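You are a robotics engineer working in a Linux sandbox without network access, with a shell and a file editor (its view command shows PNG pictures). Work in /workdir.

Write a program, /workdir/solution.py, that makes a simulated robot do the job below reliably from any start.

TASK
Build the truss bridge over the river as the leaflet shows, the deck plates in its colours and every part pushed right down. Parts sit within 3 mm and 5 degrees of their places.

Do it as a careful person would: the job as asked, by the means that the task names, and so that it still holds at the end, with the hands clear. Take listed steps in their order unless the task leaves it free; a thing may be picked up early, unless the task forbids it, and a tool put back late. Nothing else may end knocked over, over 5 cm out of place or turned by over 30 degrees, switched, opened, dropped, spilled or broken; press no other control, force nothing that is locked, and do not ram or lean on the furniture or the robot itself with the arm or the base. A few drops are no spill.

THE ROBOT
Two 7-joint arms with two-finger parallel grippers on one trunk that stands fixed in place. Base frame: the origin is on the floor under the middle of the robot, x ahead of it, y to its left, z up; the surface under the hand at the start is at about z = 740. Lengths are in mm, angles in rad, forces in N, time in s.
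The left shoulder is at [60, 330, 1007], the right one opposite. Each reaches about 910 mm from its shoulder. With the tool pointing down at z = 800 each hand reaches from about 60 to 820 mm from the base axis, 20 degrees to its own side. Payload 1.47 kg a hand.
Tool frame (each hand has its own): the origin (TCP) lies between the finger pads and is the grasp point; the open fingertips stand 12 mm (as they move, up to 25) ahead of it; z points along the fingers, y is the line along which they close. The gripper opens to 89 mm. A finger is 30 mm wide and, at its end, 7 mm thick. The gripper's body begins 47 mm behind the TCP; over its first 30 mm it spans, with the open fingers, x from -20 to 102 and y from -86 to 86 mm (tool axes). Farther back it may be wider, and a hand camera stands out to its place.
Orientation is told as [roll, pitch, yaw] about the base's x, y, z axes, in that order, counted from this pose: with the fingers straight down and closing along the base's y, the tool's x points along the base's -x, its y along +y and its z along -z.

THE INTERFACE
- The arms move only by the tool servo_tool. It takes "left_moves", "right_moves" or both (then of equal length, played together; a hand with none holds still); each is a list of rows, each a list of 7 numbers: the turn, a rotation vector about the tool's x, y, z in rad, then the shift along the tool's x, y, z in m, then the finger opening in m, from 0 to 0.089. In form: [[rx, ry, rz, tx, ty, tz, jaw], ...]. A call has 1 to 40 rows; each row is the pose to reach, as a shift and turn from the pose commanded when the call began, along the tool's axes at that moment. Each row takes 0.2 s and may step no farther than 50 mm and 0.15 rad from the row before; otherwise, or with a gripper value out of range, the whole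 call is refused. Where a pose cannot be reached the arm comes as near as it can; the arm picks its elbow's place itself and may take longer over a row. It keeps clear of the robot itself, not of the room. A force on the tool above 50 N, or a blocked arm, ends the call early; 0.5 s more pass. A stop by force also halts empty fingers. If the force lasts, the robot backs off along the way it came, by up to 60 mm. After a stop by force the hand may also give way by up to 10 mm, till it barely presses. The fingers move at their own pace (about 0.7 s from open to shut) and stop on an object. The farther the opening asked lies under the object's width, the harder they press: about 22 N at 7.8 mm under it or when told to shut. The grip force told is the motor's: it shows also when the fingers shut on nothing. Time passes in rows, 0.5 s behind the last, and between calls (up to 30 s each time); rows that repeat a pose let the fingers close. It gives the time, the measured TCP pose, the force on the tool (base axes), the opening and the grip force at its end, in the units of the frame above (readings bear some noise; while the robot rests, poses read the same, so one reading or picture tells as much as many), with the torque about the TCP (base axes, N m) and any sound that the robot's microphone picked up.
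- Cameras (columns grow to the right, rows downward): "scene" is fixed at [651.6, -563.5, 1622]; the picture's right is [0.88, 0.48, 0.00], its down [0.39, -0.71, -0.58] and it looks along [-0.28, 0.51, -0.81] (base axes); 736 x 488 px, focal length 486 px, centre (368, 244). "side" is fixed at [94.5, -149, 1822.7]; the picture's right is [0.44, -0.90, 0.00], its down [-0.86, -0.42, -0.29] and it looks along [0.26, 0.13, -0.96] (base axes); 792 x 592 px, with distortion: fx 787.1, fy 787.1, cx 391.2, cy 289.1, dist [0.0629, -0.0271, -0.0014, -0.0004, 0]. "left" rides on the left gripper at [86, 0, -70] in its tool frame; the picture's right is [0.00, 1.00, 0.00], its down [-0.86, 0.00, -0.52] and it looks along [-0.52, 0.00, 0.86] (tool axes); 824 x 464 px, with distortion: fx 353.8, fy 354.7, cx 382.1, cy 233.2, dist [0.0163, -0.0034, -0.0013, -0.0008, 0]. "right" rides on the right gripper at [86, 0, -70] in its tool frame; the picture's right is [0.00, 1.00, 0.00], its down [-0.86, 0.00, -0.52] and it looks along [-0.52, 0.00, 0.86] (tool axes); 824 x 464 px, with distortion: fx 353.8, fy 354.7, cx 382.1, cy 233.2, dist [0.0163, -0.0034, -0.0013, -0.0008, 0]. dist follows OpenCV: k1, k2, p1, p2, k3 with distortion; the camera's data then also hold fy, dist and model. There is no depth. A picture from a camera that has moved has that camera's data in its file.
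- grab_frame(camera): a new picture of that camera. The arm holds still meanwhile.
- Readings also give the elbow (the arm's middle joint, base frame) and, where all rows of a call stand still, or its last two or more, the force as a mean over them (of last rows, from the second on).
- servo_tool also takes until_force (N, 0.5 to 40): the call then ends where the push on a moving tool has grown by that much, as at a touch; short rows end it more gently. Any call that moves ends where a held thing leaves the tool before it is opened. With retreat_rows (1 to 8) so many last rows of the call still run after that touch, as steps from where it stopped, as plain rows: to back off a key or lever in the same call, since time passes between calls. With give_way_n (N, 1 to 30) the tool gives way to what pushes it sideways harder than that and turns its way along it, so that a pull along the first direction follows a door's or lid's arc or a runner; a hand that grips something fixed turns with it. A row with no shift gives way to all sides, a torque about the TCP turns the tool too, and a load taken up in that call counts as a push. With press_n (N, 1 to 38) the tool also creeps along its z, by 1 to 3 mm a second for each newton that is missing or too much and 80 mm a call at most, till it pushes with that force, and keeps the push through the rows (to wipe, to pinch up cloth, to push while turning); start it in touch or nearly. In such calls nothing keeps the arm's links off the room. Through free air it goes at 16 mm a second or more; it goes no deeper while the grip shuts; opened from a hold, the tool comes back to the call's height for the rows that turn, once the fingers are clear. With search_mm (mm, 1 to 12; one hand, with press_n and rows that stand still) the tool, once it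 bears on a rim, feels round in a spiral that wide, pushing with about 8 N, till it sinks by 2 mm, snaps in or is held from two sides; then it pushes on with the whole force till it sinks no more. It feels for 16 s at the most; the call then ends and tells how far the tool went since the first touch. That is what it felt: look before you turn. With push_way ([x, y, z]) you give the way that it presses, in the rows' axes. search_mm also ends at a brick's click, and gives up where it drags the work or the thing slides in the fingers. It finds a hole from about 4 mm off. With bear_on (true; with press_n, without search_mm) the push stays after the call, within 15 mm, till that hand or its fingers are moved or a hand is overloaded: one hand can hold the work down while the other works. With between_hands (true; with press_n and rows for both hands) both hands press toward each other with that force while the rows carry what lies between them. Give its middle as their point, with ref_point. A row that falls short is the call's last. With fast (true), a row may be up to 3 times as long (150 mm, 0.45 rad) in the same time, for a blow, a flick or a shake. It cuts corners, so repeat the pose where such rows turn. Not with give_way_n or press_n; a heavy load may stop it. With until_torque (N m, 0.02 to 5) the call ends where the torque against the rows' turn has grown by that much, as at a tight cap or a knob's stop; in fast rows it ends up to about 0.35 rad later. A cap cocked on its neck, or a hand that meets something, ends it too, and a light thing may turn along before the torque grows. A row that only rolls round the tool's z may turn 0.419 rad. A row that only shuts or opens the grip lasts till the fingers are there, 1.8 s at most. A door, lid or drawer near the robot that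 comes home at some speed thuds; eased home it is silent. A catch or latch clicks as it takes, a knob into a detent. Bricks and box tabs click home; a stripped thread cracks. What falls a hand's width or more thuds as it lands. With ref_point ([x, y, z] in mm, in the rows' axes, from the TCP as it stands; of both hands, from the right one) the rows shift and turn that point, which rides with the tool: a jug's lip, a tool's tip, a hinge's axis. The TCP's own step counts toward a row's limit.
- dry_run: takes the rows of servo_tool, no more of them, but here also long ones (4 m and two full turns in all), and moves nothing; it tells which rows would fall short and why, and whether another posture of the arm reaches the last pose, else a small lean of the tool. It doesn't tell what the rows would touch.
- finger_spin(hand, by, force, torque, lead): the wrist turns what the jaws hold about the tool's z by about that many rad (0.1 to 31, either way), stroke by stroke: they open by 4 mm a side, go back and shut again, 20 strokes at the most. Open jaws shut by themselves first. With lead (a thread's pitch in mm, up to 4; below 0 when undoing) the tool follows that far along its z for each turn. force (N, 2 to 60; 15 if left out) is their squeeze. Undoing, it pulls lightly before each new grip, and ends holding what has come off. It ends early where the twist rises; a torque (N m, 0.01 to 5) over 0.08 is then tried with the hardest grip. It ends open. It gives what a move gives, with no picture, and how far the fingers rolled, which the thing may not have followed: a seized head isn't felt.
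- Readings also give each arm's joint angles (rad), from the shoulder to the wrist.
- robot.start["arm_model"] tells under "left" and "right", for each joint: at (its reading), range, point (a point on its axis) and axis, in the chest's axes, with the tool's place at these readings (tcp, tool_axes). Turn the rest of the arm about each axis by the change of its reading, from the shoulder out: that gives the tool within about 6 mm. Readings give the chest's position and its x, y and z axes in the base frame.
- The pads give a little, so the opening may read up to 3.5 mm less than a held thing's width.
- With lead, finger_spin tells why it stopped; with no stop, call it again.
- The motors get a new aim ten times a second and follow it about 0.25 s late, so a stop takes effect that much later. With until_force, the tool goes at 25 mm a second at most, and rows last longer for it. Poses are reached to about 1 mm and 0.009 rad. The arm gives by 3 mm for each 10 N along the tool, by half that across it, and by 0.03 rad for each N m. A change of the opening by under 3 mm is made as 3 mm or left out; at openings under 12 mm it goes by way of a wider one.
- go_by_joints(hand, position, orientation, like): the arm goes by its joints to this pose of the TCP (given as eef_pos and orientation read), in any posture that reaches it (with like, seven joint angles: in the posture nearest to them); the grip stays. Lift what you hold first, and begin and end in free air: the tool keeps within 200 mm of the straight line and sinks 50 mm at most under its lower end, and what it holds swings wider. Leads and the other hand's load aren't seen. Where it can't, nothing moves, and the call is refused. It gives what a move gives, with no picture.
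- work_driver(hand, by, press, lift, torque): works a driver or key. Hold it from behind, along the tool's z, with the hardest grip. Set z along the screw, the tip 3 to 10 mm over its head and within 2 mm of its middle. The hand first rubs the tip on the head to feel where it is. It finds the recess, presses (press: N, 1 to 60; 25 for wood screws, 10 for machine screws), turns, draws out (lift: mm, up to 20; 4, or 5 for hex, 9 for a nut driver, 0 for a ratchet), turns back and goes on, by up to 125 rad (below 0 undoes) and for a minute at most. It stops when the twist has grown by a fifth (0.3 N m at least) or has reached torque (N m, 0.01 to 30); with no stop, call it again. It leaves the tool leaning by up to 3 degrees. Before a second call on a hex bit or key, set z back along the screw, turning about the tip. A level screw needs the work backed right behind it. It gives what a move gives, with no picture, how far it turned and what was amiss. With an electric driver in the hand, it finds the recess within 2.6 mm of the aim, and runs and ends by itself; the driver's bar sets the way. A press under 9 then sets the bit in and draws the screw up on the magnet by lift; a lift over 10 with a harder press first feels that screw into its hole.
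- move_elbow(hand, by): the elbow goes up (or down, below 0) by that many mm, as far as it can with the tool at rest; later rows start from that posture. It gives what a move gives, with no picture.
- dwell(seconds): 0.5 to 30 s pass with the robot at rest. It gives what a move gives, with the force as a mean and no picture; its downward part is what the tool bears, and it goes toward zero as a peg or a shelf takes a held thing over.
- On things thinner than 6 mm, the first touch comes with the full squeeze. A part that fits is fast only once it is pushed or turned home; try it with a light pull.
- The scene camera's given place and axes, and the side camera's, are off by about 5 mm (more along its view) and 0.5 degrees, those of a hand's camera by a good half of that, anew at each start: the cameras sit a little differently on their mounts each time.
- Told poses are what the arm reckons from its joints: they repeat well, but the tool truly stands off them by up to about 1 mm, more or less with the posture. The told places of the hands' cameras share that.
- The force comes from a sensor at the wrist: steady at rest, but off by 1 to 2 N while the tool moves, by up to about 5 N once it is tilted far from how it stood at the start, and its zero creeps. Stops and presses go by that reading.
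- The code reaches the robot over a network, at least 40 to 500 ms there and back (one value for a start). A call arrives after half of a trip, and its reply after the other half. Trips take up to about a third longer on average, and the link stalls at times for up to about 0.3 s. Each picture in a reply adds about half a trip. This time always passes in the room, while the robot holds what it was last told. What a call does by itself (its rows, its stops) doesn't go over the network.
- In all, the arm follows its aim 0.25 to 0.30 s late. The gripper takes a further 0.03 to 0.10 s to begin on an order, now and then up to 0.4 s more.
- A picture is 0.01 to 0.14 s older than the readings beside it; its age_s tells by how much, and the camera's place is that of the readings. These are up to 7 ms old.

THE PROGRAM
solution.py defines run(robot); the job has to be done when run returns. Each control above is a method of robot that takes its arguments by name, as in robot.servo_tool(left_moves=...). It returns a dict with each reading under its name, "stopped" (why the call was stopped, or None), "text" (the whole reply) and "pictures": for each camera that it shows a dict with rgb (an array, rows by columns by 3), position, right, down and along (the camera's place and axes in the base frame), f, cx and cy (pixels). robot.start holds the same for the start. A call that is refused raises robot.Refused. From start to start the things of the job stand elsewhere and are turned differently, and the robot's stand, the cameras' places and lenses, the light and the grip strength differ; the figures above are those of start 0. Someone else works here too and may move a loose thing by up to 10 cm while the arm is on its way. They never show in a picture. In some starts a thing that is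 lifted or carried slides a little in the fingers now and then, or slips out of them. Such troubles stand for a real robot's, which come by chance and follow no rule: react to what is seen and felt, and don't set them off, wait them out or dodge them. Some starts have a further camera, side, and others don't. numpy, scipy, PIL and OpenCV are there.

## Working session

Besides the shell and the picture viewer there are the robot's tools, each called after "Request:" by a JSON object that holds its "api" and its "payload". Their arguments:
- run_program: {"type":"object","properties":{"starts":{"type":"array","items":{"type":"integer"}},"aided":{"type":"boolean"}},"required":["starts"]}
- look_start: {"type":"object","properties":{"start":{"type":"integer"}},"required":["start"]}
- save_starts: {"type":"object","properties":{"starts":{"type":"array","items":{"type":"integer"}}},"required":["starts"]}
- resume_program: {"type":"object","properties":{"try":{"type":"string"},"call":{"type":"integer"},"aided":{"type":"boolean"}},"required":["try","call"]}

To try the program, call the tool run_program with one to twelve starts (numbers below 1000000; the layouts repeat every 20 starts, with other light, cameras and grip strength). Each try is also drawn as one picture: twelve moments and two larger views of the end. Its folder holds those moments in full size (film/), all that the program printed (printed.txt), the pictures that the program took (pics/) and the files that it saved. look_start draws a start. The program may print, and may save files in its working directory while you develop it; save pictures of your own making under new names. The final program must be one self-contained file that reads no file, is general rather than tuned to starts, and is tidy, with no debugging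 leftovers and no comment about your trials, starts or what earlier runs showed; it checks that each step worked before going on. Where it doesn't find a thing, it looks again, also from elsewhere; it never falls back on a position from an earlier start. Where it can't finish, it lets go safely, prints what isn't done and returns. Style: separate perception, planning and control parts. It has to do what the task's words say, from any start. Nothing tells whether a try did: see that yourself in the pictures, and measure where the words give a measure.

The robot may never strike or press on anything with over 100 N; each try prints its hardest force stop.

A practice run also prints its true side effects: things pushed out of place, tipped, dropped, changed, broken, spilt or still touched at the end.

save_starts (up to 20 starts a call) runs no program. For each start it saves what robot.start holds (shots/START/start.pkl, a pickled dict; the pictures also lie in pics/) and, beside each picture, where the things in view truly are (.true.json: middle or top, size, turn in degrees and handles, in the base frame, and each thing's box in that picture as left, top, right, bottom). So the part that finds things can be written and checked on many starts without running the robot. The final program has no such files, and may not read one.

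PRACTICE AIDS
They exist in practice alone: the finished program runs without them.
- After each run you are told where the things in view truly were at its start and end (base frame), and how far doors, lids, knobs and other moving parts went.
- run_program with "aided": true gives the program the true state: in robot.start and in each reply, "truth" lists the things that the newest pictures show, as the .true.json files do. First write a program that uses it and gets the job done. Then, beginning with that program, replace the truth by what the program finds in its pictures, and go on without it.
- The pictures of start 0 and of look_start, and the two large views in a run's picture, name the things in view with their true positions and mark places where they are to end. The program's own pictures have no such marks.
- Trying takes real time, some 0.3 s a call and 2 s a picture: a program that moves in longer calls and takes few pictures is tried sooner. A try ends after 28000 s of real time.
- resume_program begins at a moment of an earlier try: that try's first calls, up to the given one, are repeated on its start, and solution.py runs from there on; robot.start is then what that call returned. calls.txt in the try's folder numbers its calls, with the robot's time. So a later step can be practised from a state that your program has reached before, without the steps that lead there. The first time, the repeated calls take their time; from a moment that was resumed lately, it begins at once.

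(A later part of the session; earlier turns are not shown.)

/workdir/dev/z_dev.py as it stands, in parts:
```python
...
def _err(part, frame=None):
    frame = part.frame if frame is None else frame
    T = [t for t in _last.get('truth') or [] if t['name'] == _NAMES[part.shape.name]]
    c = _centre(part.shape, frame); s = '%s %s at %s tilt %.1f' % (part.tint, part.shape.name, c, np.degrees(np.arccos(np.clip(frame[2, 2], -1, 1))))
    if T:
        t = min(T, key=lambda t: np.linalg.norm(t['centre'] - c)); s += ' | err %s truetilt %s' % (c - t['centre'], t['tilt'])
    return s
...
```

Request:
{"api": "run_program", "payload": {"starts": [200,201,202,203,204,205,208,210,212,213,217,218], "aided": true}}

```text
start 200: the program ran to its end; ended at 956 s after 414 calls; force stops 0; side effects: none; picture: runs/013_start200/film.png
truly, at the start (base frame, mm): bridge pier middle [470.0, 295.0, 782.0], turned -90.0 degrees; bridge pier middle [476.0, -255.0, 780.0], turned -132.0 degrees; pegged girder middle [269.0, 60.0, 760.0], turned -90.0 degrees; deck plate middle [312.0, -389.0, 745.0], turned 70.0 degrees; deck plate middle [313.0, 414.0, 756.0], turned 69.0 degrees; deck plate middle [409.0, 382.0, 756.0], turned 38.0 degrees; deck plate middle [565.0, -327.0, 751.0], turned 166.0 degrees; deck plate middle [371.0, -172.0, 756.0], turned 104.0 degrees; deck plate middle [628.0, 334.0, 745.0], turned 116.0 degrees; side truss middle [473.0, 60.0, 798.0], turned -90.0 degrees; side truss middle [523.0, 60.0, 798.0], turned -90.0 degrees; notched tie middle [341.0, 265.0, 759.0], turned 101.0 degrees; notched tie middle [320.0, 327.0, 759.0], turned -90.0 degrees; notched tie middle [559.0, -241.0, 748.0], turned 2.0 degrees; river base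 middle [370.0, 60.0, 758.0], turned -90.0 degrees; bridge project board middle [395.0, 60.0, 752.0], turned -90.0 degrees
truly, at the end (base frame, mm): bridge pier middle [370.0, 165.0, 785.0], turned -90.0 degrees; bridge pier middle [370.0, -45.0, 785.0], turned -90.0 degrees; pegged girder middle [370.0, 61.0, 814.0], turned 90.0 degrees; deck plate middle [370.0, -49.0, 820.0], turned -90.0 degrees; deck plate middle [370.0, 126.0, 820.0], turned -90.0 degrees; deck plate middle [370.0, 83.0, 820.0], turned -90.0 degrees; deck plate middle [370.0, 39.0, 820.0], turned -90.0 degrees; deck plate middle [370.0, -5.0, 820.0], turned -90.0 degrees; deck plate middle [370.0, 170.0, 820.0], turned -88.0 degrees; side truss middle [339.0, 60.0, 839.0], turned -90.0 degrees; side truss middle [401.0, 61.0, 839.0], turned -90.0 degrees; notched tie middle [370.0, 135.0, 882.0], turned 91.0 degrees; notched tie middle [370.0, 60.0, 882.0], turned -90.0 degrees; notched tie middle [370.0, -15.0, 882.0], turned -89.0 degrees; red plug middle [496.0, -469.0, 747.0], turned -1.0 degrees; green plug middle [466.0, -569.0, 747.0], turned -1.0 degrees
190 The part slipped out of the fingers.
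281 The part slipped out of the fingers.
356 The part slipped out of the fingers.
434 The fingers did not close on the plate.
754 The part slipped out of the fingers.
956 The bridge is built.

start 201: the program ran to its end; ended at 1035 s after 425 calls; force stops 0; side effects: none; picture: runs/013_start201/film.png
truly, at the start (base frame, mm): bridge pier middle [374.0, 345.0, 780.0], turned -176.0 degrees; bridge pier middle [282.0, -210.0, 780.0], turned 149.0 degrees; pegged girder middle [269.0, 10.0, 760.0], turned -90.0 degrees; deck plate middle [429.0, -379.0, 753.0], turned 115.0 degrees; deck plate middle [305.0, 345.0, 756.0], turned -90.0 degrees; deck plate middle [443.0, 342.0, 756.0], turned -151.0 degrees; deck plate middle [560.0, -305.0, 753.0], turned -126.0 degrees; deck plate middle [337.0, -334.0, 756.0], turned 59.0 degrees; deck plate middle [586.0, 287.0, 745.0], turned 70.0 degrees; side truss middle [473.0, 10.0, 798.0], turned -90.0 degrees; side truss middle [523.0, 10.0, 798.0], turned -90.0 degrees; notched tie middle [346.0, 237.0, 759.0], turned 107.0 degrees; notched tie middle [320.0, 277.0, 759.0], turned -90.0 degrees; notched tie middle [370.0, -221.0, 759.0], turned 38.0 degrees; bridge leaflet middle [673.0, -5.0, 873.0], turned -88.0 degrees; red plug middle [496.0, -519.0, 747.0], turned -1.0 degrees
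truly, at the end (base frame, mm): bridge pier middle [371.0, 114.0, 785.0], turned 90.0 degrees; bridge pier middle [370.0, -95.0, 785.0], turned 90.0 degrees; pegged girder middle [371.0, 10.0, 814.0], turned 90.0 degrees; deck plate middle [371.0, -100.0, 820.0], turned -90.0 degrees; deck plate middle [372.0, 76.0, 820.0], turned 90.0 degrees; deck plate middle [372.0, 32.0, 820.0], turned 90.0 degrees; deck plate middle [371.0, -12.0, 820.0], turned 90.0 degrees; deck plate middle [371.0, -56.0, 820.0], turned -90.0 degrees; deck plate middle [372.0, 120.0, 820.0], turned 90.0 degrees; side truss middle [245.0, 6.0, 753.0], turned -92.0 degrees; side truss middle [340.0, 9.0, 839.0], turned -90.0 degrees; notched tie middle [346.0, 237.0, 759.0], turned 107.0 degrees; notched tie middle [320.0, 277.0, 759.0], turned -90.0 degrees; notched tie middle [370.0, -221.0, 759.0], turned 38.0 degrees; red plug middle [496.0, -519.0, 747.0], turned -1.0 degrees; green plug middle [466.0, -619.0, 747.0], turned -1.0 degrees
178 The part slipped out of the fingers.
384 The part slipped out of the fingers.
407 The part slipped out of the fingers.
518 The part slipped out of the fingers.
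572 No part can be brought to the truss at (0, 31) on the base.
724 No part can be brought to the truss at (0, 31) on the base.
909 No part can be brought to the truss at (0, 31) on the base.
1013 No part can be brought to the truss at (0, 31) on the base.
1035 Not done:

start 202: the program ran to its end; ended at 1193 s after 464 calls; force stops 0; side effects: none; picture: runs/013_start202/film.png
truly, at the start (base frame, mm): bridge pier middle [497.0, 259.0, 780.0], turned -84.0 degrees; bridge pier middle [264.0, -231.0, 780.0], turned -24.0 degrees; pegged girder middle [269.0, 60.0, 760.0], turned -90.0 degrees; deck plate middle [387.0, -146.0, 756.0], turned -49.0 degrees; deck plate middle [326.0, 424.0, 756.0], turned -100.0 degrees; deck plate middle [395.0, 395.0, 756.0], turned -90.0 degrees; deck plate middle [426.0, -310.0, 756.0], turned 89.0 degrees; deck plate middle [338.0, -333.0, 752.0], turned 84.0 degrees; deck plate middle [521.0, 421.0, 756.0], turned 40.0 degrees; side truss middle [473.0, 60.0, 798.0], turned -90.0 degrees; side truss middle [523.0, 60.0, 798.0], turned -90.0 degrees; notched tie middle [320.0, 278.0, 759.0], turned -90.0 degrees; notched tie middle [320.0, 327.0, 759.0], turned -90.0 degrees; notched tie middle [250.0, -336.0, 748.0], turned 72.0 degrees; river base middle [370.0, 60.0, 758.0], turned -90.0 degrees; bridge project board middle [395.0, 60.0, 752.0], turned -90.0 degrees
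truly, at the end (base frame, mm): bridge pier middle [371.0, 166.0, 785.0], turned -90.0 degrees; bridge pier middle [371.0, -44.0, 785.0], turned -90.0 degrees; pegged girder middle [372.0, 62.0, 814.0], turned 90.0 degrees; deck plate middle [372.0, -48.0, 820.0], turned 90.0 degrees; deck plate middle [373.0, 128.0, 820.0], turned 91.0 degrees; deck plate middle [372.0, 84.0, 820.0], turned -90.0 degrees; deck plate middle [372.0, 40.0, 820.0], turned -90.0 degrees; deck plate middle [372.0, -4.0, 820.0], turned -90.0 degrees; deck plate middle [372.0, 171.0, 820.0], turned -90.0 degrees; side truss middle [432.0, 65.0, 788.0], turned -90.0 degrees; side truss middle [340.0, 60.0, 839.0], turned -90.0 degrees; notched tie middle [320.0, 278.0, 759.0], turned -90.0 degrees; notched tie middle [320.0, 327.0, 759.0], turned -90.0 degrees; notched tie middle [250.0, -336.0, 748.0], turned 72.0 degrees; red plug middle [496.0, -469.0, 747.0], turned -1.0 degrees; green plug middle [466.0, -569.0, 747.0], turned -1.0 degrees
265 The part slipped out of the fingers.
427 The part slipped out of the fingers.
574 The part slipped out of the fingers.
787 No part can be brought to the truss at (0, 31) on the base.
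916 No part can be brought to the truss at (0, 31) on the base.
1050 No part can be brought to the truss at (0, 31) on the base.
1181 No part can be brought to the truss at (0, 31) on the base.
1193 Not done:

start 203: the program ran to its end; ended at 1025 s after 452 calls; force stops 0; side effects: none; picture: runs/013_start203/film.png
truly, at the start (base frame, mm): bridge pier middle [564.0, 243.0, 780.0], turned 96.0 degrees; bridge pier middle [489.0, -462.0, 769.0], turned -127.0 degrees; pegged girder middle [319.0, -40.0, 760.0], turned -90.0 degrees; deck plate middle [376.0, -450.0, 745.0], turned -88.0 degrees; deck plate middle [341.0, 279.0, 756.0], turned 170.0 degrees; deck plate middle [445.0, 295.0, 756.0], turned -90.0 degrees; deck plate middle [515.0, -346.0, 756.0], turned 31.0 degrees; deck plate middle [281.0, -342.0, 754.0], turned 64.0 degrees; deck plate middle [528.0, 313.0, 756.0], turned 83.0 degrees; side truss middle [523.0, -40.0, 798.0], turned -90.0 degrees; side truss middle [573.0, -40.0, 798.0], turned -90.0 degrees; notched tie middle [370.0, 178.0, 759.0], turned -90.0 degrees; notched tie middle [495.0, 149.0, 759.0], turned 77.0 degrees; notched tie middle [577.0, -251.0, 759.0], turned -178.0 degrees; river base middle [420.0, -40.0, 758.0], turned -90.0 degrees; bridge project board middle [445.0, -40.0, 752.0], turned -90.0 degrees
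truly, at the end (base frame, mm): bridge pier middle [421.0, 64.0, 785.0], turned 90.0 degrees; bridge pier middle [421.0, -146.0, 785.0], turned 90.0 degrees; pegged girder middle [421.0, -40.0, 814.0], turned 90.0 degrees; deck plate middle [421.0, -149.0, 820.0], turned 90.0 degrees; deck plate middle [422.0, 26.0, 820.0], turned -90.0 degrees; deck plate middle [422.0, -18.0, 820.0], turned 90.0 degrees; deck plate middle [422.0, -61.0, 820.0], turned -90.0 degrees; deck plate middle [421.0, -106.0, 820.0], turned -90.0 degrees; deck plate middle [421.0, 70.0, 820.0], turned -90.0 degrees; side truss middle [390.0, -40.0, 839.0], turned -90.0 degrees; side truss middle [452.0, -40.0, 839.0], turned -90.0 degrees; notched tie middle [421.0, -116.0, 882.0], turned -90.0 degrees; notched tie middle [421.0, 35.0, 882.0], turned -89.0 degrees; notched tie middle [421.0, -40.0, 882.0], turned 90.0 degrees; red plug middle [546.0, -569.0, 747.0], turned -1.0 degrees; green plug middle [516.0, -669.0, 747.0], turned -1.0 degrees
453 The part slipped out of the fingers.
597 The part slipped out of the fingers.
643 The part slipped out of the fingers.
702 No part can be brought to the tie at (0, 0) on the base.
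723 No part can be brought to the tie at (0, 0) on the base.
1025 The bridge is built.

start 204: the program ran to its end; ended at 960 s after 481 calls; force stops 0; side effects: none; picture: runs/013_start204/film.png
truly, at the start (base frame, mm): bridge pier middle [318.0, 288.0, 780.0], turned 81.0 degrees; bridge pier middle [539.0, -244.0, 781.0], turned -95.0 degrees; pegged girder middle [269.0, 10.0, 760.0], turned -90.0 degrees; deck plate middle [339.0, -237.0, 756.0], turned -65.0 degrees; deck plate middle [305.0, 345.0, 756.0], turned -90.0 degrees; deck plate middle [412.0, 386.0, 756.0], turned -75.0 degrees; deck plate middle [383.0, -431.0, 745.0], turned 37.0 degrees; deck plate middle [283.0, -349.0, 756.0], turned -4.0 degrees; deck plate middle [532.0, 387.0, 756.0], turned -132.0 degrees; side truss middle [473.0, 10.0, 798.0], turned -90.0 degrees; side truss middle [523.0, 10.0, 798.0], turned -90.0 degrees; notched tie middle [320.0, 228.0, 759.0], turned -90.0 degrees; notched tie middle [323.0, 191.0, 759.0], turned 91.0 degrees; notched tie middle [244.0, -293.0, 759.0], turned 83.0 degrees; river base middle [370.0, 10.0, 758.0], turned -90.0 degrees; bridge project board middle [395.0, 10.0, 752.0], turned -90.0 degrees
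truly, at the end (base frame, mm): bridge pier middle [371.0, 114.0, 785.0], turned -90.0 degrees; bridge pier middle [371.0, -96.0, 785.0], turned 90.0 degrees; pegged girder middle [372.0, 10.0, 814.0], turned 90.0 degrees; deck plate middle [372.0, -100.0, 820.0], turned 90.0 degrees; deck plate middle [372.0, 76.0, 820.0], turned 90.0 degrees; deck plate middle [372.0, 32.0, 820.0], turned 89.0 degrees; deck plate middle [372.0, -12.0, 820.0], turned -90.0 degrees; deck plate middle [372.0, -56.0, 820.0], turned -90.0 degrees; deck plate middle [372.0, 120.0, 820.0], turned 90.0 degrees; side truss middle [340.0, 10.0, 839.0], turned -90.0 degrees; side truss middle [402.0, 10.0, 839.0], turned -90.0 degrees; notched tie middle [372.0, 85.0, 882.0], turned -90.0 degrees; notched tie middle [372.0, 10.0, 882.0], turned 90.0 degrees; notched tie middle [371.0, -65.0, 882.0], turned 90.0 degrees; red plug middle [496.0, -519.0, 747.0], turned -1.0 degrees; green plug middle [466.0, -619.0, 747.0], turned -1.0 degrees
448 The part slipped out of the fingers.
571 The fingers met something on their way to the tie.
613 The part slipped out of the fingers.
686 The part slipped out of the fingers.
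960 The bridge is built.

start 205: the program ran to its end; ended at 961 s after 441 calls; force stops 0; side effects: none; picture: runs/013_start205/film.png
truly, at the start (base frame, mm): bridge pier middle [546.0, 341.0, 780.0], turned -93.0 degrees; bridge pier middle [467.0, -354.0, 770.0], turned -146.0 degrees; pegged girder middle [234.0, 80.0, 758.0], turned -90.0 degrees; deck plate middle [400.0, -193.0, 756.0], turned -23.0 degrees; deck plate middle [305.0, 395.0, 756.0], turned -90.0 degrees; deck plate middle [383.0, 361.0, 756.0], turned -112.0 degrees; deck plate middle [507.0, -241.0, 756.0], turned -77.0 degrees; deck plate middle [370.0, -383.0, 745.0], turned -159.0 degrees; deck plate middle [466.0, 439.0, 756.0], turned -75.0 degrees; side truss middle [473.0, 60.0, 798.0], turned -90.0 degrees; side truss middle [523.0, 60.0, 798.0], turned -90.0 degrees; notched tie middle [306.0, 276.0, 759.0], turned 123.0 degrees; notched tie middle [454.0, 251.0, 759.0], turned 107.0 degrees; notched tie middle [272.0, -354.0, 748.0], turned -56.0 degrees; river base middle [370.0, 60.0, 758.0], turned -90.0 degrees; bridge project board middle [395.0, 60.0, 752.0], turned -90.0 degrees
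truly, at the end (base frame, mm): bridge pier middle [371.0, 165.0, 785.0], turned 90.0 degrees; bridge pier middle [371.0, -45.0, 785.0], turned 90.0 degrees; pegged girder middle [372.0, 59.0, 814.0], turned 90.0 degrees; deck plate middle [372.0, -51.0, 820.0], turned 90.0 degrees; deck plate middle [373.0, 125.0, 820.0], turned 90.0 degrees; deck plate middle [372.0, 81.0, 820.0], turned 90.0 degrees; deck plate middle [372.0, 36.0, 820.0], turned 89.0 degrees; deck plate middle [372.0, -7.0, 820.0], turned 89.0 degrees; deck plate middle [372.0, 168.0, 820.0], turned 90.0 degrees; side truss middle [341.0, 59.0, 839.0], turned -90.0 degrees; side truss middle [403.0, 59.0, 839.0], turned -90.0 degrees; notched tie middle [371.0, -16.0, 882.0], turned 89.0 degrees; notched tie middle [371.0, 134.0, 882.0], turned 90.0 degrees; notched tie middle [372.0, 59.0, 882.0], turned -90.0 degrees; red plug middle [496.0, -469.0, 747.0], turned -1.0 degrees; green plug middle [466.0, -569.0, 747.0], turned -1.0 degrees
134 The part slipped out of the fingers.
416 The part slipped out of the fingers.
664 The part slipped out of the fingers.
773 The part slipped out of the fingers.
893 The part slipped out of the fingers.
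899 The right hand did not get where it was to go.
960 The bridge is built.

start 208: the program ran to its end; ended at 1722 s after 573 calls; force stops 0; side effects: none; picture: runs/013_start208/film.png
truly, at the start (base frame, mm): bridge pier middle [629.0, 228.0, 770.0], turned 49.0 degrees; bridge pier middle [445.0, -274.0, 781.0], turned -123.0 degrees; pegged girder middle [319.0, -40.0, 760.0], turned -90.0 degrees; deck plate middle [473.0, -358.0, 756.0], turned 34.0 degrees; deck plate middle [392.0, 230.0, 756.0], turned 2.0 degrees; deck plate middle [476.0, 254.0, 756.0], turned 178.0 degrees; deck plate middle [610.0, -384.0, 752.0], turned 0.0 degrees; deck plate middle [353.0, -449.0, 745.0], turned -2.0 degrees; deck plate middle [562.0, 316.0, 756.0], turned -36.0 degrees; side truss middle [523.0, -40.0, 798.0], turned -90.0 degrees; side truss middle [573.0, -40.0, 798.0], turned -90.0 degrees; notched tie middle [331.0, 161.0, 759.0], turned -173.0 degrees; notched tie middle [506.0, 165.0, 759.0], turned 79.0 degrees; notched tie middle [268.0, -339.0, 748.0], turned 10.0 degrees; river base middle [420.0, -40.0, 758.0], turned -90.0 degrees; bridge project board middle [445.0, -40.0, 752.0], turned -90.0 degrees
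truly, at the end (base frame, mm): bridge pier middle [420.0, 66.0, 785.0], turned -90.0 degrees; bridge pier middle [421.0, -144.0, 785.0], turned 90.0 degrees; pegged girder middle [422.0, -39.0, 814.0], turned 90.0 degrees; deck plate middle [422.0, -149.0, 820.0], turned -90.0 degrees; deck plate middle [421.0, 27.0, 820.0], turned -89.0 degrees; deck plate middle [422.0, -17.0, 820.0], turned 91.0 degrees; deck plate middle [422.0, -60.0, 820.0], turned 90.0 degrees; deck plate middle [422.0, -105.0, 820.0], turned -90.0 degrees; deck plate middle [421.0, 71.0, 820.0], turned 92.0 degrees; side truss middle [390.0, -40.0, 839.0], turned -90.0 degrees; side truss middle [452.0, -39.0, 839.0], turned -90.0 degrees; notched tie middle [423.0, 11.0, 888.0], turned -89.0 degrees; notched tie middle [409.0, 32.0, 891.0], turned 97.0 degrees; notched tie middle [420.0, -115.0, 882.0], turned -90.0 degrees; red plug middle [546.0, -569.0, 747.0], turned -1.0 degrees; green plug middle [516.0, -669.0, 747.0], turned -1.0 degrees
290 The part slipped out of the fingers.
346 The plate is no longer where it was.
578 The part slipped out of the fingers.
661 The part slipped out of the fingers.
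721 The part slipped out of the fingers.
811 No part can be brought to the tie at (-75, 0) on the base.
1017 No part can be brought to the tie at (-75, 0) on the base.
1139 The tie is no longer where it was.
1332 No part can be brought to the tie at (-75, 0) on the base.
1379 No part can be brought to the tie at (-75, 0) on the base.
1431 No part can be brought to the tie at (-75, 0) on the base.
1525 The tie is no longer where it was.
1537 No part can be brought to the tie at (-75, 0) on the base.
1590 No part can be brought to the tie at (-75, 0) on the base.
1636 No part can be brought to the tie at (-75, 0) on the base.
1684 No part can be brought to the tie at (-75, 0) on the base.
1722 Not done:

start 210: the program ran to its end; ended at 3500 s after 1096 calls; force stops 0; side effects: none; picture: runs/013_start210/film.png
truly, at the start (base frame, mm): bridge pier middle [548.0, 204.0, 780.0], turned 168.0 degrees; bridge pier middle [522.0, -513.0, 769.0], turned 127.0 degrees; pegged girder middle [269.0, -90.0, 760.0], turned -90.0 degrees; deck plate middle [394.0, -551.0, 745.0], turned 180.0 degrees; deck plate middle [277.0, 289.0, 756.0], turned -56.0 degrees; deck plate middle [368.0, 248.0, 756.0], turned -171.0 degrees; deck plate middle [474.0, -418.0, 756.0], turned 102.0 degrees; deck plate middle [251.0, -496.0, 751.0], turned 32.0 degrees; deck plate middle [446.0, 240.0, 756.0], turned 50.0 degrees; side truss middle [473.0, -90.0, 798.0], turned -90.0 degrees; side truss middle [523.0, -90.0, 798.0], turned -90.0 degrees; notched tie middle [360.0, 99.0, 759.0], turned 85.0 degrees; notched tie middle [347.0, 173.0, 759.0], turned -66.0 degrees; notched tie middle [246.0, -339.0, 759.0], turned -21.0 degrees; river base middle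 [370.0, -90.0, 758.0], turned -90.0 degrees; bridge project board middle [395.0, -90.0, 752.0], turned -90.0 degrees
truly, at the end (base frame, mm): bridge pier middle [354.0, 20.0, 794.0], turned 89.0 degrees; bridge pier middle [522.0, -513.0, 769.0], turned 127.0 degrees; pegged girder middle [269.0, -90.0, 760.0], turned -90.0 degrees; deck plate middle [394.0, -551.0, 745.0], turned 180.0 degrees; deck plate middle [277.0, 289.0, 756.0], turned -56.0 degrees; deck plate middle [368.0, 248.0, 756.0], turned -171.0 degrees; deck plate middle [474.0, -418.0, 756.0], turned 102.0 degrees; deck plate middle [251.0, -501.0, 751.0], turned 31.0 degrees; deck plate middle [446.0, 240.0, 756.0], turned 50.0 degrees; side truss middle [473.0, -90.0, 798.0], turned -90.0 degrees; side truss middle [523.0, -90.0, 798.0], turned -90.0 degrees; notched tie middle [360.0, 99.0, 759.0], turned 85.0 degrees; notched tie middle [347.0, 173.0, 759.0], turned -66.0 degrees; notched tie middle [246.0, -339.0, 759.0], turned -21.0 degrees; red plug middle [496.0, -619.0, 747.0], turned -1.0 degrees; folded blue t-shirt middle [580.0, 451.0, 771.0], turned -89.0 degrees
375 The pier would not go into its place.
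749 The pier would not go into its place.
1120 The pier would not go into its place.
1257 The pier would not go into its place.
1396 The pier would not go into its place.
1534 The pier would not go into its place.
1607 The part slipped out of the fingers.
1742 The pier would not go into its place.
1888 The pier would not go into its place.
2034 The pier would not go into its place.
2180 The pier would not go into its place.
2325 The pier would not go into its place.
2470 The pier would not go into its place.
2615 The pier would not go into its place.
2761 The pier would not go into its place.
2906 The pier would not go into its place.
3052 The pier would not go into its place.
3198 The pier would not go into its place.
3345 The pier would not go into its place.
3490 The pier would not go into its place.
3500 Not done:

start 212: the program ran to its end; ended at 832 s after 387 calls; force stops 0; side effects: bridge plate5 on the floor; picture: runs/013_start212/film.png
truly, at the start (base frame, mm): bridge pier middle [480.0, 205.0, 780.0], turned -84.0 degrees; bridge pier middle [546.0, -266.0, 781.0], turned 52.0 degrees; pegged girder middle [319.0, 10.0, 760.0], turned -90.0 degrees; deck plate middle [419.0, -440.0, 745.0], turned 44.0 degrees; deck plate middle [329.0, 347.0, 756.0], turned -169.0 degrees; deck plate middle [422.0, 377.0, 756.0], turned 175.0 degrees; deck plate middle [584.0, -362.0, 756.0], turned -13.0 degrees; deck plate middle [381.0, -271.0, 756.0], turned 93.0 degrees; deck plate middle [584.0, 293.0, 756.0], turned -22.0 degrees; side truss middle [523.0, 10.0, 798.0], turned -90.0 degrees; side truss middle [573.0, 10.0, 798.0], turned -90.0 degrees; notched tie middle [377.0, 216.0, 759.0], turned -60.0 degrees; notched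 tie middle [347.0, 286.0, 759.0], turned -81.0 degrees; notched tie middle [292.0, -177.0, 759.0], turned 47.0 degrees; river base middle [420.0, 10.0, 758.0], turned -90.0 degrees; bridge project board middle [445.0, 10.0, 752.0], turned -90.0 degrees
truly, at the end (base frame, mm): bridge pier middle [421.0, 115.0, 785.0], turned -90.0 degrees; bridge pier middle [420.0, -95.0, 785.0], turned -90.0 degrees; pegged girder middle [422.0, 10.0, 814.0], turned -90.0 degrees; deck plate middle [419.0, -440.0, 745.0], turned 44.0 degrees; deck plate middle [422.0, 76.0, 820.0], turned 90.0 degrees; deck plate middle [422.0, 32.0, 820.0], turned -91.0 degrees; deck plate middle [422.0, -12.0, 820.0], turned 90.0 degrees; deck plate middle [252.0, -135.0, 5.0], turned 156.0 degrees; deck plate middle [584.0, 293.0, 756.0], turned -22.0 degrees; side truss middle [523.0, 10.0, 798.0], turned -90.0 degrees; side truss middle [573.0, 10.0, 798.0], turned -90.0 degrees; notched tie middle [377.0, 216.0, 759.0], turned -60.0 degrees; notched tie middle [347.0, 286.0, 759.0], turned -81.0 degrees; notched tie middle [263.0, -189.0, 750.0], turned 0.0 degrees; red plug middle [546.0, -519.0, 747.0], turned -1.0 degrees; green plug middle [516.0, -619.0, 747.0], turned -1.0 degrees
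189 The part slipped out of the fingers.
334 The part slipped out of the fingers.
406 The part slipped out of the fingers.
550 No part can be brought to the yellow plate at (66, 0) on the base.
633 No part can be brought to the yellow plate at (66, 0) on the base.
727 No part can be brought to the yellow plate at (66, 0) on the base.
824 No part can be brought to the yellow plate at (66, 0) on the base.
832 Not done:

start 213: the program ran to its end; ended at 909 s after 414 calls; force stops 0; side effects: none; picture: runs/013_start213/film.png
truly, at the start (base frame, mm): bridge pier middle [534.0, 376.0, 780.0], turned -176.0 degrees; bridge pier middle [549.0, -219.0, 780.0], turned -55.0 degrees; pegged girder middle [258.0, -6.0, 760.0], turned 81.0 degrees; deck plate middle [377.0, -298.0, 756.0], turned -163.0 degrees; deck plate middle [281.0, 431.0, 756.0], turned -146.0 degrees; deck plate middle [358.0, 422.0, 756.0], turned 136.0 degrees; deck plate middle [409.0, -417.0, 745.0], turned -170.0 degrees; deck plate middle [305.0, -336.0, 752.0], turned -76.0 degrees; deck plate middle [442.0, 370.0, 756.0], turned -169.0 degrees; side truss middle [473.0, 60.0, 798.0], turned -90.0 degrees; side truss middle [523.0, 60.0, 798.0], turned -90.0 degrees; notched tie middle [320.0, 278.0, 759.0], turned -90.0 degrees; notched tie middle [331.0, 335.0, 759.0], turned -114.0 degrees; notched tie middle [351.0, -192.0, 759.0], turned -177.0 degrees; river base middle [370.0, 60.0, 758.0], turned -90.0 degrees; bridge project board middle [395.0, 60.0, 752.0], turned -90.0 degrees
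truly, at the end (base frame, mm): bridge pier middle [371.0, 165.0, 785.0], turned 90.0 degrees; bridge pier middle [371.0, -45.0, 785.0], turned -90.0 degrees; pegged girder middle [371.0, 60.0, 814.0], turned -90.0 degrees; deck plate middle [371.0, -50.0, 820.0], turned 90.0 degrees; deck plate middle [371.0, 125.0, 820.0], turned 90.0 degrees; deck plate middle [371.0, 82.0, 820.0], turned -90.0 degrees; deck plate middle [371.0, 38.0, 820.0], turned 90.0 degrees; deck plate middle [371.0, -6.0, 820.0], turned 90.0 degrees; deck plate middle [371.0, 170.0, 820.0], turned -89.0 degrees; side truss middle [340.0, 61.0, 839.0], turned -90.0 degrees; side truss middle [402.0, 60.0, 839.0], turned -90.0 degrees; notched tie middle [371.0, 135.0, 882.0], turned -91.0 degrees; notched tie middle [371.0, 61.0, 882.0], turned 89.0 degrees; notched tie middle [371.0, -14.0, 882.0], turned 89.0 degrees; red plug middle [496.0, -469.0, 747.0], turned -1.0 degrees; green plug middle [466.0, -569.0, 747.0], turned -1.0 degrees
229 The part slipped out of the fingers.
479 The part slipped out of the fingers.
692 The part slipped out of the fingers.
732 The part slipped out of the fingers.
909 The bridge is built.

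start 217: the program ran to its end; ended at 706 s after 393 calls; force stops 0; side effects: none; picture: runs/013_start217/film.png
truly, at the start (base frame, mm): bridge pier middle [526.0, 397.0, 780.0], turned -5.0 degrees; bridge pier middle [520.0, -175.0, 782.0], turned -90.0 degrees; pegged girder middle [319.0, 60.0, 760.0], turned -90.0 degrees; deck plate middle [473.0, -241.0, 756.0], turned -120.0 degrees; deck plate middle [355.0, 395.0, 756.0], turned -90.0 degrees; deck plate middle [445.0, 395.0, 756.0], turned -90.0 degrees; deck plate middle [640.0, -269.0, 745.0], turned -18.0 degrees; deck plate middle [409.0, -151.0, 756.0], turned -130.0 degrees; deck plate middle [614.0, 319.0, 753.0], turned 72.0 degrees; side truss middle [523.0, 60.0, 798.0], turned -90.0 degrees; side truss middle [573.0, 60.0, 798.0], turned -90.0 degrees; notched tie middle [331.0, 266.0, 759.0], turned 97.0 degrees; notched tie middle [416.0, 333.0, 759.0], turned -69.0 degrees; notched tie middle [495.0, -353.0, 748.0], turned 86.0 degrees; river base middle [420.0, 60.0, 758.0], turned -90.0 degrees; bridge project board middle [445.0, 60.0, 752.0], turned -90.0 degrees
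truly, at the end (base frame, mm): bridge pier middle [421.0, 165.0, 785.0], turned 90.0 degrees; bridge pier middle [419.0, -45.0, 785.0], turned -90.0 degrees; pegged girder middle [420.0, 60.0, 814.0], turned 89.0 degrees; deck plate middle [419.0, -50.0, 820.0], turned 89.0 degrees; deck plate middle [422.0, 125.0, 820.0], turned 89.0 degrees; deck plate middle [421.0, 81.0, 820.0], turned 89.0 degrees; deck plate middle [420.0, 38.0, 820.0], turned 89.0 degrees; deck plate middle [420.0, -6.0, 820.0], turned 89.0 degrees; deck plate middle [422.0, 169.0, 820.0], turned -91.0 degrees; side truss middle [389.0, 60.0, 839.0], turned -90.0 degrees; side truss middle [451.0, 60.0, 839.0], turned -90.0 degrees; notched tie middle [421.0, 60.0, 882.0], turned 89.0 degrees; notched tie middle [421.0, 135.0, 882.0], turned -91.0 degrees; notched tie middle [420.0, -15.0, 882.0], turned -91.0 degrees; red plug middle [546.0, -469.0, 747.0], turned -1.0 degrees; green plug middle [516.0, -569.0, 747.0], turned -1.0 degrees
493 The part slipped out of the fingers.
532 The part slipped out of the fingers.
706 The bridge is built.

start 218: the program ran to its end; ended at 1073 s after 544 calls; force stops 0; side effects: none; picture: runs/013_start218/film.png
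truly, at the start (base frame, mm): bridge pier middle [636.0, 359.0, 769.0], turned 19.0 degrees; bridge pier middle [303.0, -290.0, 780.0], turned -19.0 degrees; pegged girder middle [319.0, 60.0, 760.0], turned -90.0 degrees; deck plate middle [419.0, -403.0, 745.0], turned -177.0 degrees; deck plate middle [347.0, 329.0, 756.0], turned 43.0 degrees; deck plate middle [439.0, 421.0, 756.0], turned -177.0 degrees; deck plate middle [533.0, -311.0, 756.0], turned -52.0 degrees; deck plate middle [318.0, -163.0, 756.0], turned -140.0 degrees; deck plate middle [562.0, 373.0, 756.0], turned 168.0 degrees; side truss middle [523.0, 60.0, 798.0], turned -90.0 degrees; side truss middle [573.0, 60.0, 798.0], turned -90.0 degrees; notched tie middle [541.0, 246.0, 759.0], turned 52.0 degrees; notched tie middle [451.0, 341.0, 759.0], turned -80.0 degrees; notched tie middle [408.0, -175.0, 759.0], turned 28.0 degrees; red plug middle [546.0, -469.0, 747.0], turned -1.0 degrees; blue plug middle [606.0, -479.0, 747.0], turned -1.0 degrees
truly, at the end (base frame, mm): bridge pier middle [421.0, 165.0, 785.0], turned -90.0 degrees; bridge pier middle [421.0, -45.0, 785.0], turned -90.0 degrees; pegged girder middle [421.0, 60.0, 814.0], turned -90.0 degrees; deck plate middle [422.0, -51.0, 820.0], turned 90.0 degrees; deck plate middle [421.0, 125.0, 820.0], turned -90.0 degrees; deck plate middle [421.0, 82.0, 820.0], turned 90.0 degrees; deck plate middle [422.0, 38.0, 820.0], turned -90.0 degrees; deck plate middle [422.0, -6.0, 820.0], turned 90.0 degrees; deck plate middle [421.0, 169.0, 820.0], turned -90.0 degrees; side truss middle [390.0, 60.0, 839.0], turned -90.0 degrees; side truss middle [452.0, 59.0, 839.0], turned -90.0 degrees; notched tie middle [421.0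, 60.0, 882.0], turned -91.0 degrees; notched tie middle [420.0, 135.0, 882.0], turned -91.0 degrees; notched tie middle [421.0, -15.0, 882.0], turned -91.0 degrees; red plug middle [546.0, -469.0, 747.0], turned -1.0 degrees; green plug middle [516.0, -569.0, 747.0], turned -1.0 degrees
209 The part slipped out of the fingers.
320 The part slipped out of the fingers.
472 The part slipped out of the fingers.
618 The truss would not go into its place.
665 The part slipped out of the fingers.
831 The part slipped out of the fingers.
867 The part slipped out of the fingers.
1073 The bridge is built.
```

```bash
cd /workdir && export OMP_NUM_THREADS=1 OPENBLAS_NUM_THREADS=1; for r in runs/013_start*; do echo $r $(grep -E "felt|support| cal " $r/out.txt | cut -c12- | sed 's/  */ /g'); done | cut -c10-260; grep -v "candidates\| known " runs/013_start210/out.txt | sed 's/  */ /g; s/truetilt/tt/' | cut -c1-170 | sed -n 7,50p
```

```text
start200 felt 757.8 (seen 755.8) support 0.77 cal left [370.4 60. 757.8] [ 86.9 -1.4 -72. ] [ 10. -14.] felt 758.0 (seen 755.8) support 0.78 cal right [370. 60.1 758. ] [ 88.8 0. -76.7] [ 8. -12.]
start201 felt 757.7 (seen 760.6) support 0.80 cal left [370.4 10.6 757.7] [ 84.9 -0.1 -67.4] [ 10. -17.] felt 757.9 (seen 760.6) support 0.75 cal right [369.9 10.3 757.9] [ 85. -3.7 -74.4] [ 10. -15.]
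start202 felt 757.9 (seen 759.9) support 0.79 cal left [370.1 60.3 757.9] [ 89.1 1.6 -75.1] [ 7. -8.] felt 757.9 (seen 759.9) support 0.77 cal right [370.2 59.9 757.9] [ 87.2 4.1 -68.9] [ 4. -9.]
start203 felt 757.9 (seen 758.2) support 0.79 cal left [420.2 -39.7 757.9] [ 87.1 0.9 -71.7] [ 7. -17.] felt 757.8 (seen 758.2) support 0.77 cal right [419.8 -39.6 757.8] [ 86.2 -1.5 -67. ] [ 8. -18.]
start204 felt 758.0 (seen 757.7) support 0.73 cal left [369.3 9.6 758. ] [ 82.9 -2.4 -63.7] [ 8. -15.] felt 758.1 (seen 757.7) support 0.80 cal right [370. 9.9 758.1] [ 85.6 0.4 -71.6] [ 4. -13.]
start205 felt 757.8 (seen 755.9) support 0.79 cal left [370.5 60.7 757.8] [ 87.3 1.6 -72.2] [ 6. -12.] felt 757.6 (seen 755.9) support 0.76 cal right [370.4 59.9 757.6] [ 90.3 1.8 -76.4] [ 7. -13.]
start208 felt 757.9 (seen 756.3) support 0.75 cal left [420. -39.6 757.9] [ 85.6 -0.7 -71.3] [ 10. -16.] felt 758.1 (seen 756.3) support 0.79 cal right [420.1 -39.5 758.1] [ 86. 0.1 -70.8] [ 10. -15.]
start210 felt 758.2 (seen 757.0) support 0.35 cal left [360. -89.3 758.2] [ 86.6 -2.5 -70.2] [ 11. -13.] felt 758.0 (seen 757.0) support 0.38 cal right [364.4 -90.1 758. ] [ 89.1 1.2 -72.8] [ 11. -12.]
start212 felt 757.9 (seen 756.5) support 0.72 cal left [419.7 10.2 757.9] [ 84.7 -2.8 -69.7] [ 8. -14.] felt 757.8 (seen 756.5) support 0.77 cal right [419.9 9.9 757.8] [ 86.3 0.3 -71.8] [ 7. -12.]
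start213 felt 757.9 (seen 758.6) support 0.69 cal left [370. 59.7 757.9] [ 86.7 -0.1 -67.9] [ 6. -14.] felt 757.8 (seen 758.6) support 0.71 cal right [369.7 60. 757.8] [ 85.4 -0.9 -71.3] [ 12. -19.]
start217 felt 758.4 (seen 757.4) support 0.70 cal left [419.5 59.1 758.4] [ 88.4 1.4 -68.3] [ 6. -18.] felt 758.1 (seen 757.4) support 0.77 cal right [420.2 59.8 758.1] [ 84.3 -0.1 -69.3] [ 4. -16.]
start218 felt 758.2 (seen 755.9) support 0.78 cal left [420.3 60. 758.2] [ 87.2 0.9 -72.4] [ 9. -14.] felt 757.8 (seen 755.9) support 0.70 cal right [420.1 59.9 757.8] [ 83.8 1.1 -68. ] [ 8. -14.]
 69.2 #43 leaflet ['red', 'yellow', 'blue', 'blue', 'yellow', 'red'] [ 645.6 -104.6 871.7]
 69.2 #43 confirm True 0.62 wood truss at [469. -88.4 798.1] tilt 0.0 | err [-4. 1.6 0.1] tt 0
 69.2 #43 confirm True 0.66 wood truss at [519.4 -87.9 798.1] tilt 0.0 | err [-3.6 2.1 0.1] tt 0
 110.6 #49 confirm False 0.38 wood truss at [469. -88.4 798.1] tilt 0.0 | err [-4. 1.6 0.1] tt 0
 110.6 #49 confirm True 0.75 red plate at [447.2 233.9 756.1] tilt 0.0 | err [ 1.2 -6.1 0.1] tt 0
 110.6 #49 confirm False 0.30 wood girder at [263.5 -89.1 760.1] tilt 0.0 | err [-5.5 0.9 0.1] tt 0
 110.6 #49 confirm False 0.38 wood tie at [361. 99.9 759.2] tilt 0.0 | err [1. 0.9 0.2] tt 0
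 110.6 #49 confirm False 0.29 wood tie at [474.8 -92.8 758.7] tilt 7.7 | err [ 114.8 -191.8 -0.3] tt 0
 110.6 #49 confirm True 0.74 red plate at [447.3 233.8 756.1] tilt 0.0 | err [ 1.3 -6.2 0.1] tt 0
 110.6 #49 confirm True 0.76 wood tie at [348.6 167.2 759.1] tilt 0.0 | err [ 1.6 -5.8 0.1] tt 0
 141.8 #50 elbow [-0.73, -0.4, 1.12, 2.32, 0.42, 1.05, 1.39] [-0.44, -0.26, 0.86, 2.33, 0.24, 1.0, 1.53]
 157.4 #57 confirm True 0.74 blue plate at [368.5 248.7 756.1] tilt 0.0 | err [0.5 0.7 0.1] tt 0
 157.4 #57 confirm True 0.76 yellow plate at [277.3 289.4 756.2] tilt 0.0 | err [0.3 0.4 0.2] tt 0
 157.4 #57 confirm True 0.72 red plate at [446.5 240.9 756.1] tilt 0.0 | err [0.5 0.9 0.1] tt 0
 157.4 #57 confirm True 0.61 wood pier at [547.9 205.3 781.6] tilt 0.8 | err [-0.1 1.3 1.6] tt 0
 157.4 #57 confirm True 0.75 wood tie at [347.7 173.6 759.1] tilt 0.0 | err [0.7 0.6 0.1] tt 0
 157.4 #57 confirm True 0.74 blue plate at [368.4 248.7 756.1] tilt 0.0 | err [0.4 0.7 0.1] tt 0
 157.4 #57 confirm True 0.76 yellow plate at [277.3 289.4 756.2] tilt 0.0 | err [0.3 0.4 0.2] tt 0
 157.4 #57 confirm True 0.72 red plate at [446.5 240.9 756.1] tilt 0.0 | err [0.5 0.9 0.1] tt 0
 157.4 #57 confirm True 0.61 wood pier at [547.9 205.3 781.7] tilt 0.8 | err [-0.1 1.3 1.7] tt 0
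 157.4 #57 confirm True 0.75 wood tie at [347.7 173.6 759.1] tilt 0.0 | err [0.7 0.6 0.1] tt 0
 157.4 #57 confirm True 0.72 wood tie at [360.8 99.7 759.1] tilt 0.0 | err [0.8 0.7 0.1] tt 0
 174.0 #58 elbow [-0.74, -0.77, 0.83, 2.59, 0.59, 1.19, 1.18] [-0.23, -0.55, 0.39, 2.62, 0.24, 1.05, 1.48]
 188.4 #65 confirm True 0.78 blue plate at [368.5 249.1 756.1] tilt 0.0 | err [0.5 1.1 0.1] tt 0
 188.4 #65 confirm True 0.75 red plate at [446.6 241.4 756.1] tilt 0.0 | err [0.6 1.4 0.1] tt 0
 188.4 #65 confirm True 0.56 wood pier at [548.6 205.3 780.7] tilt 0.3 | err [0.6 1.3 0.7] tt 0
 188.4 #65 confirm True 0.76 wood tie at [347.7 174.4 759.1] tilt 0.0 | err [0.7 1.4 0.1] tt 0
 188.4 #65 confirm True 0.76 wood tie at [360.3 100.1 759.1] tilt 0.0 | err [0.3 1.1 0.1] tt 0
 188.4 #65 confirm True 0.78 blue plate at [368.5 249.1 756.1] tilt 0.0 | err [0.5 1.1 0.1] tt 0
 188.4 #65 confirm True 0.75 red plate at [446.6 241.4 756.1] tilt 0.0 | err [0.6 1.4 0.1] tt 0
 188.4 #65 confirm True 0.56 wood pier at [548.6 205.3 780.6] tilt 0.3 | err [0.6 1.3 0.6] tt 0
 188.4 #65 confirm True 0.76 wood tie at [347.7 174.4 759.1] tilt 0.0 | err [0.7 1.4 0.1] tt 0
 188.4 #65 confirm True 0.76 wood tie at [360.3 100.1 759.1] tilt 0.0 | err [0.3 1.1 0.1] tt 0
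 208.0 #73 confirm False 0.32 blue plate at [ 469.2 -416.8 756.1] tilt 0.0 | err [-4.8 1.2 0.1] tt 0
 208.0 #73 confirm False 0.53 yellow plate at [ 248.2 -493.2 757.3] tilt 12.4 | err [-2.8 2.8 6.3] tt 11
 208.0 #73 confirm False 0.26 wood pier at [ 517.2 -512. 769.1] tilt 0.0 | err [-4.8 1. 0.1] tt 0
 208.0 #73 confirm False 0.40 wood tie at [ 244.1 -333.1 759.1] tilt 0.0 | err [-1.9 5.9 0.1] tt 0
 208.0 #73 confirm True 0.63 red plate at [ 394.1 -552.9 739.8] tilt 2.1 | err [ 0.1 -1.9 -5.2] tt 0
 208.0 #73 confirm False 0.39 red plate at [ 394.1 -552.9 739.8] tilt 2.1 | err [ 0.1 -1.9 -5.2] tt 0
 239.2 #74 elbow [-1.0, -0.66, 0.56, 2.65, 0.37, 1.11, 1.35] [-0.72, -0.59, 0.31, 2.66, 0.2, 1.06, 1.5]
 254.2 #81 confirm True 0.74 red plate at [ 393.1 -545.9 745.1] tilt 0.0 | err [-0.9 5.1 0.1] tt 0
 254.2 #81 confirm True 0.74 red plate at [ 393.1 -545.9 745.1] tilt 0.0 | err [-0.9 5.1 0.1] tt 0
 254.2 #81 Move left wood pier at [548.6 205.3 780.6] tilt 0.3 | err [0.6 1.3 0.6] tt 0 pick [548.7 205.4 806.3] [-0.0, -0.0, -1.0] jaw 50 the pier at (-105, 0) on the ba
 288.6 #84 elbow [0.22, -0.71, -0.3, 2.53, -0.2, 1.31, -1.52] [0.1, -0.69, -0.2, 2.53, -0.13, 1.3, -1.59]
```

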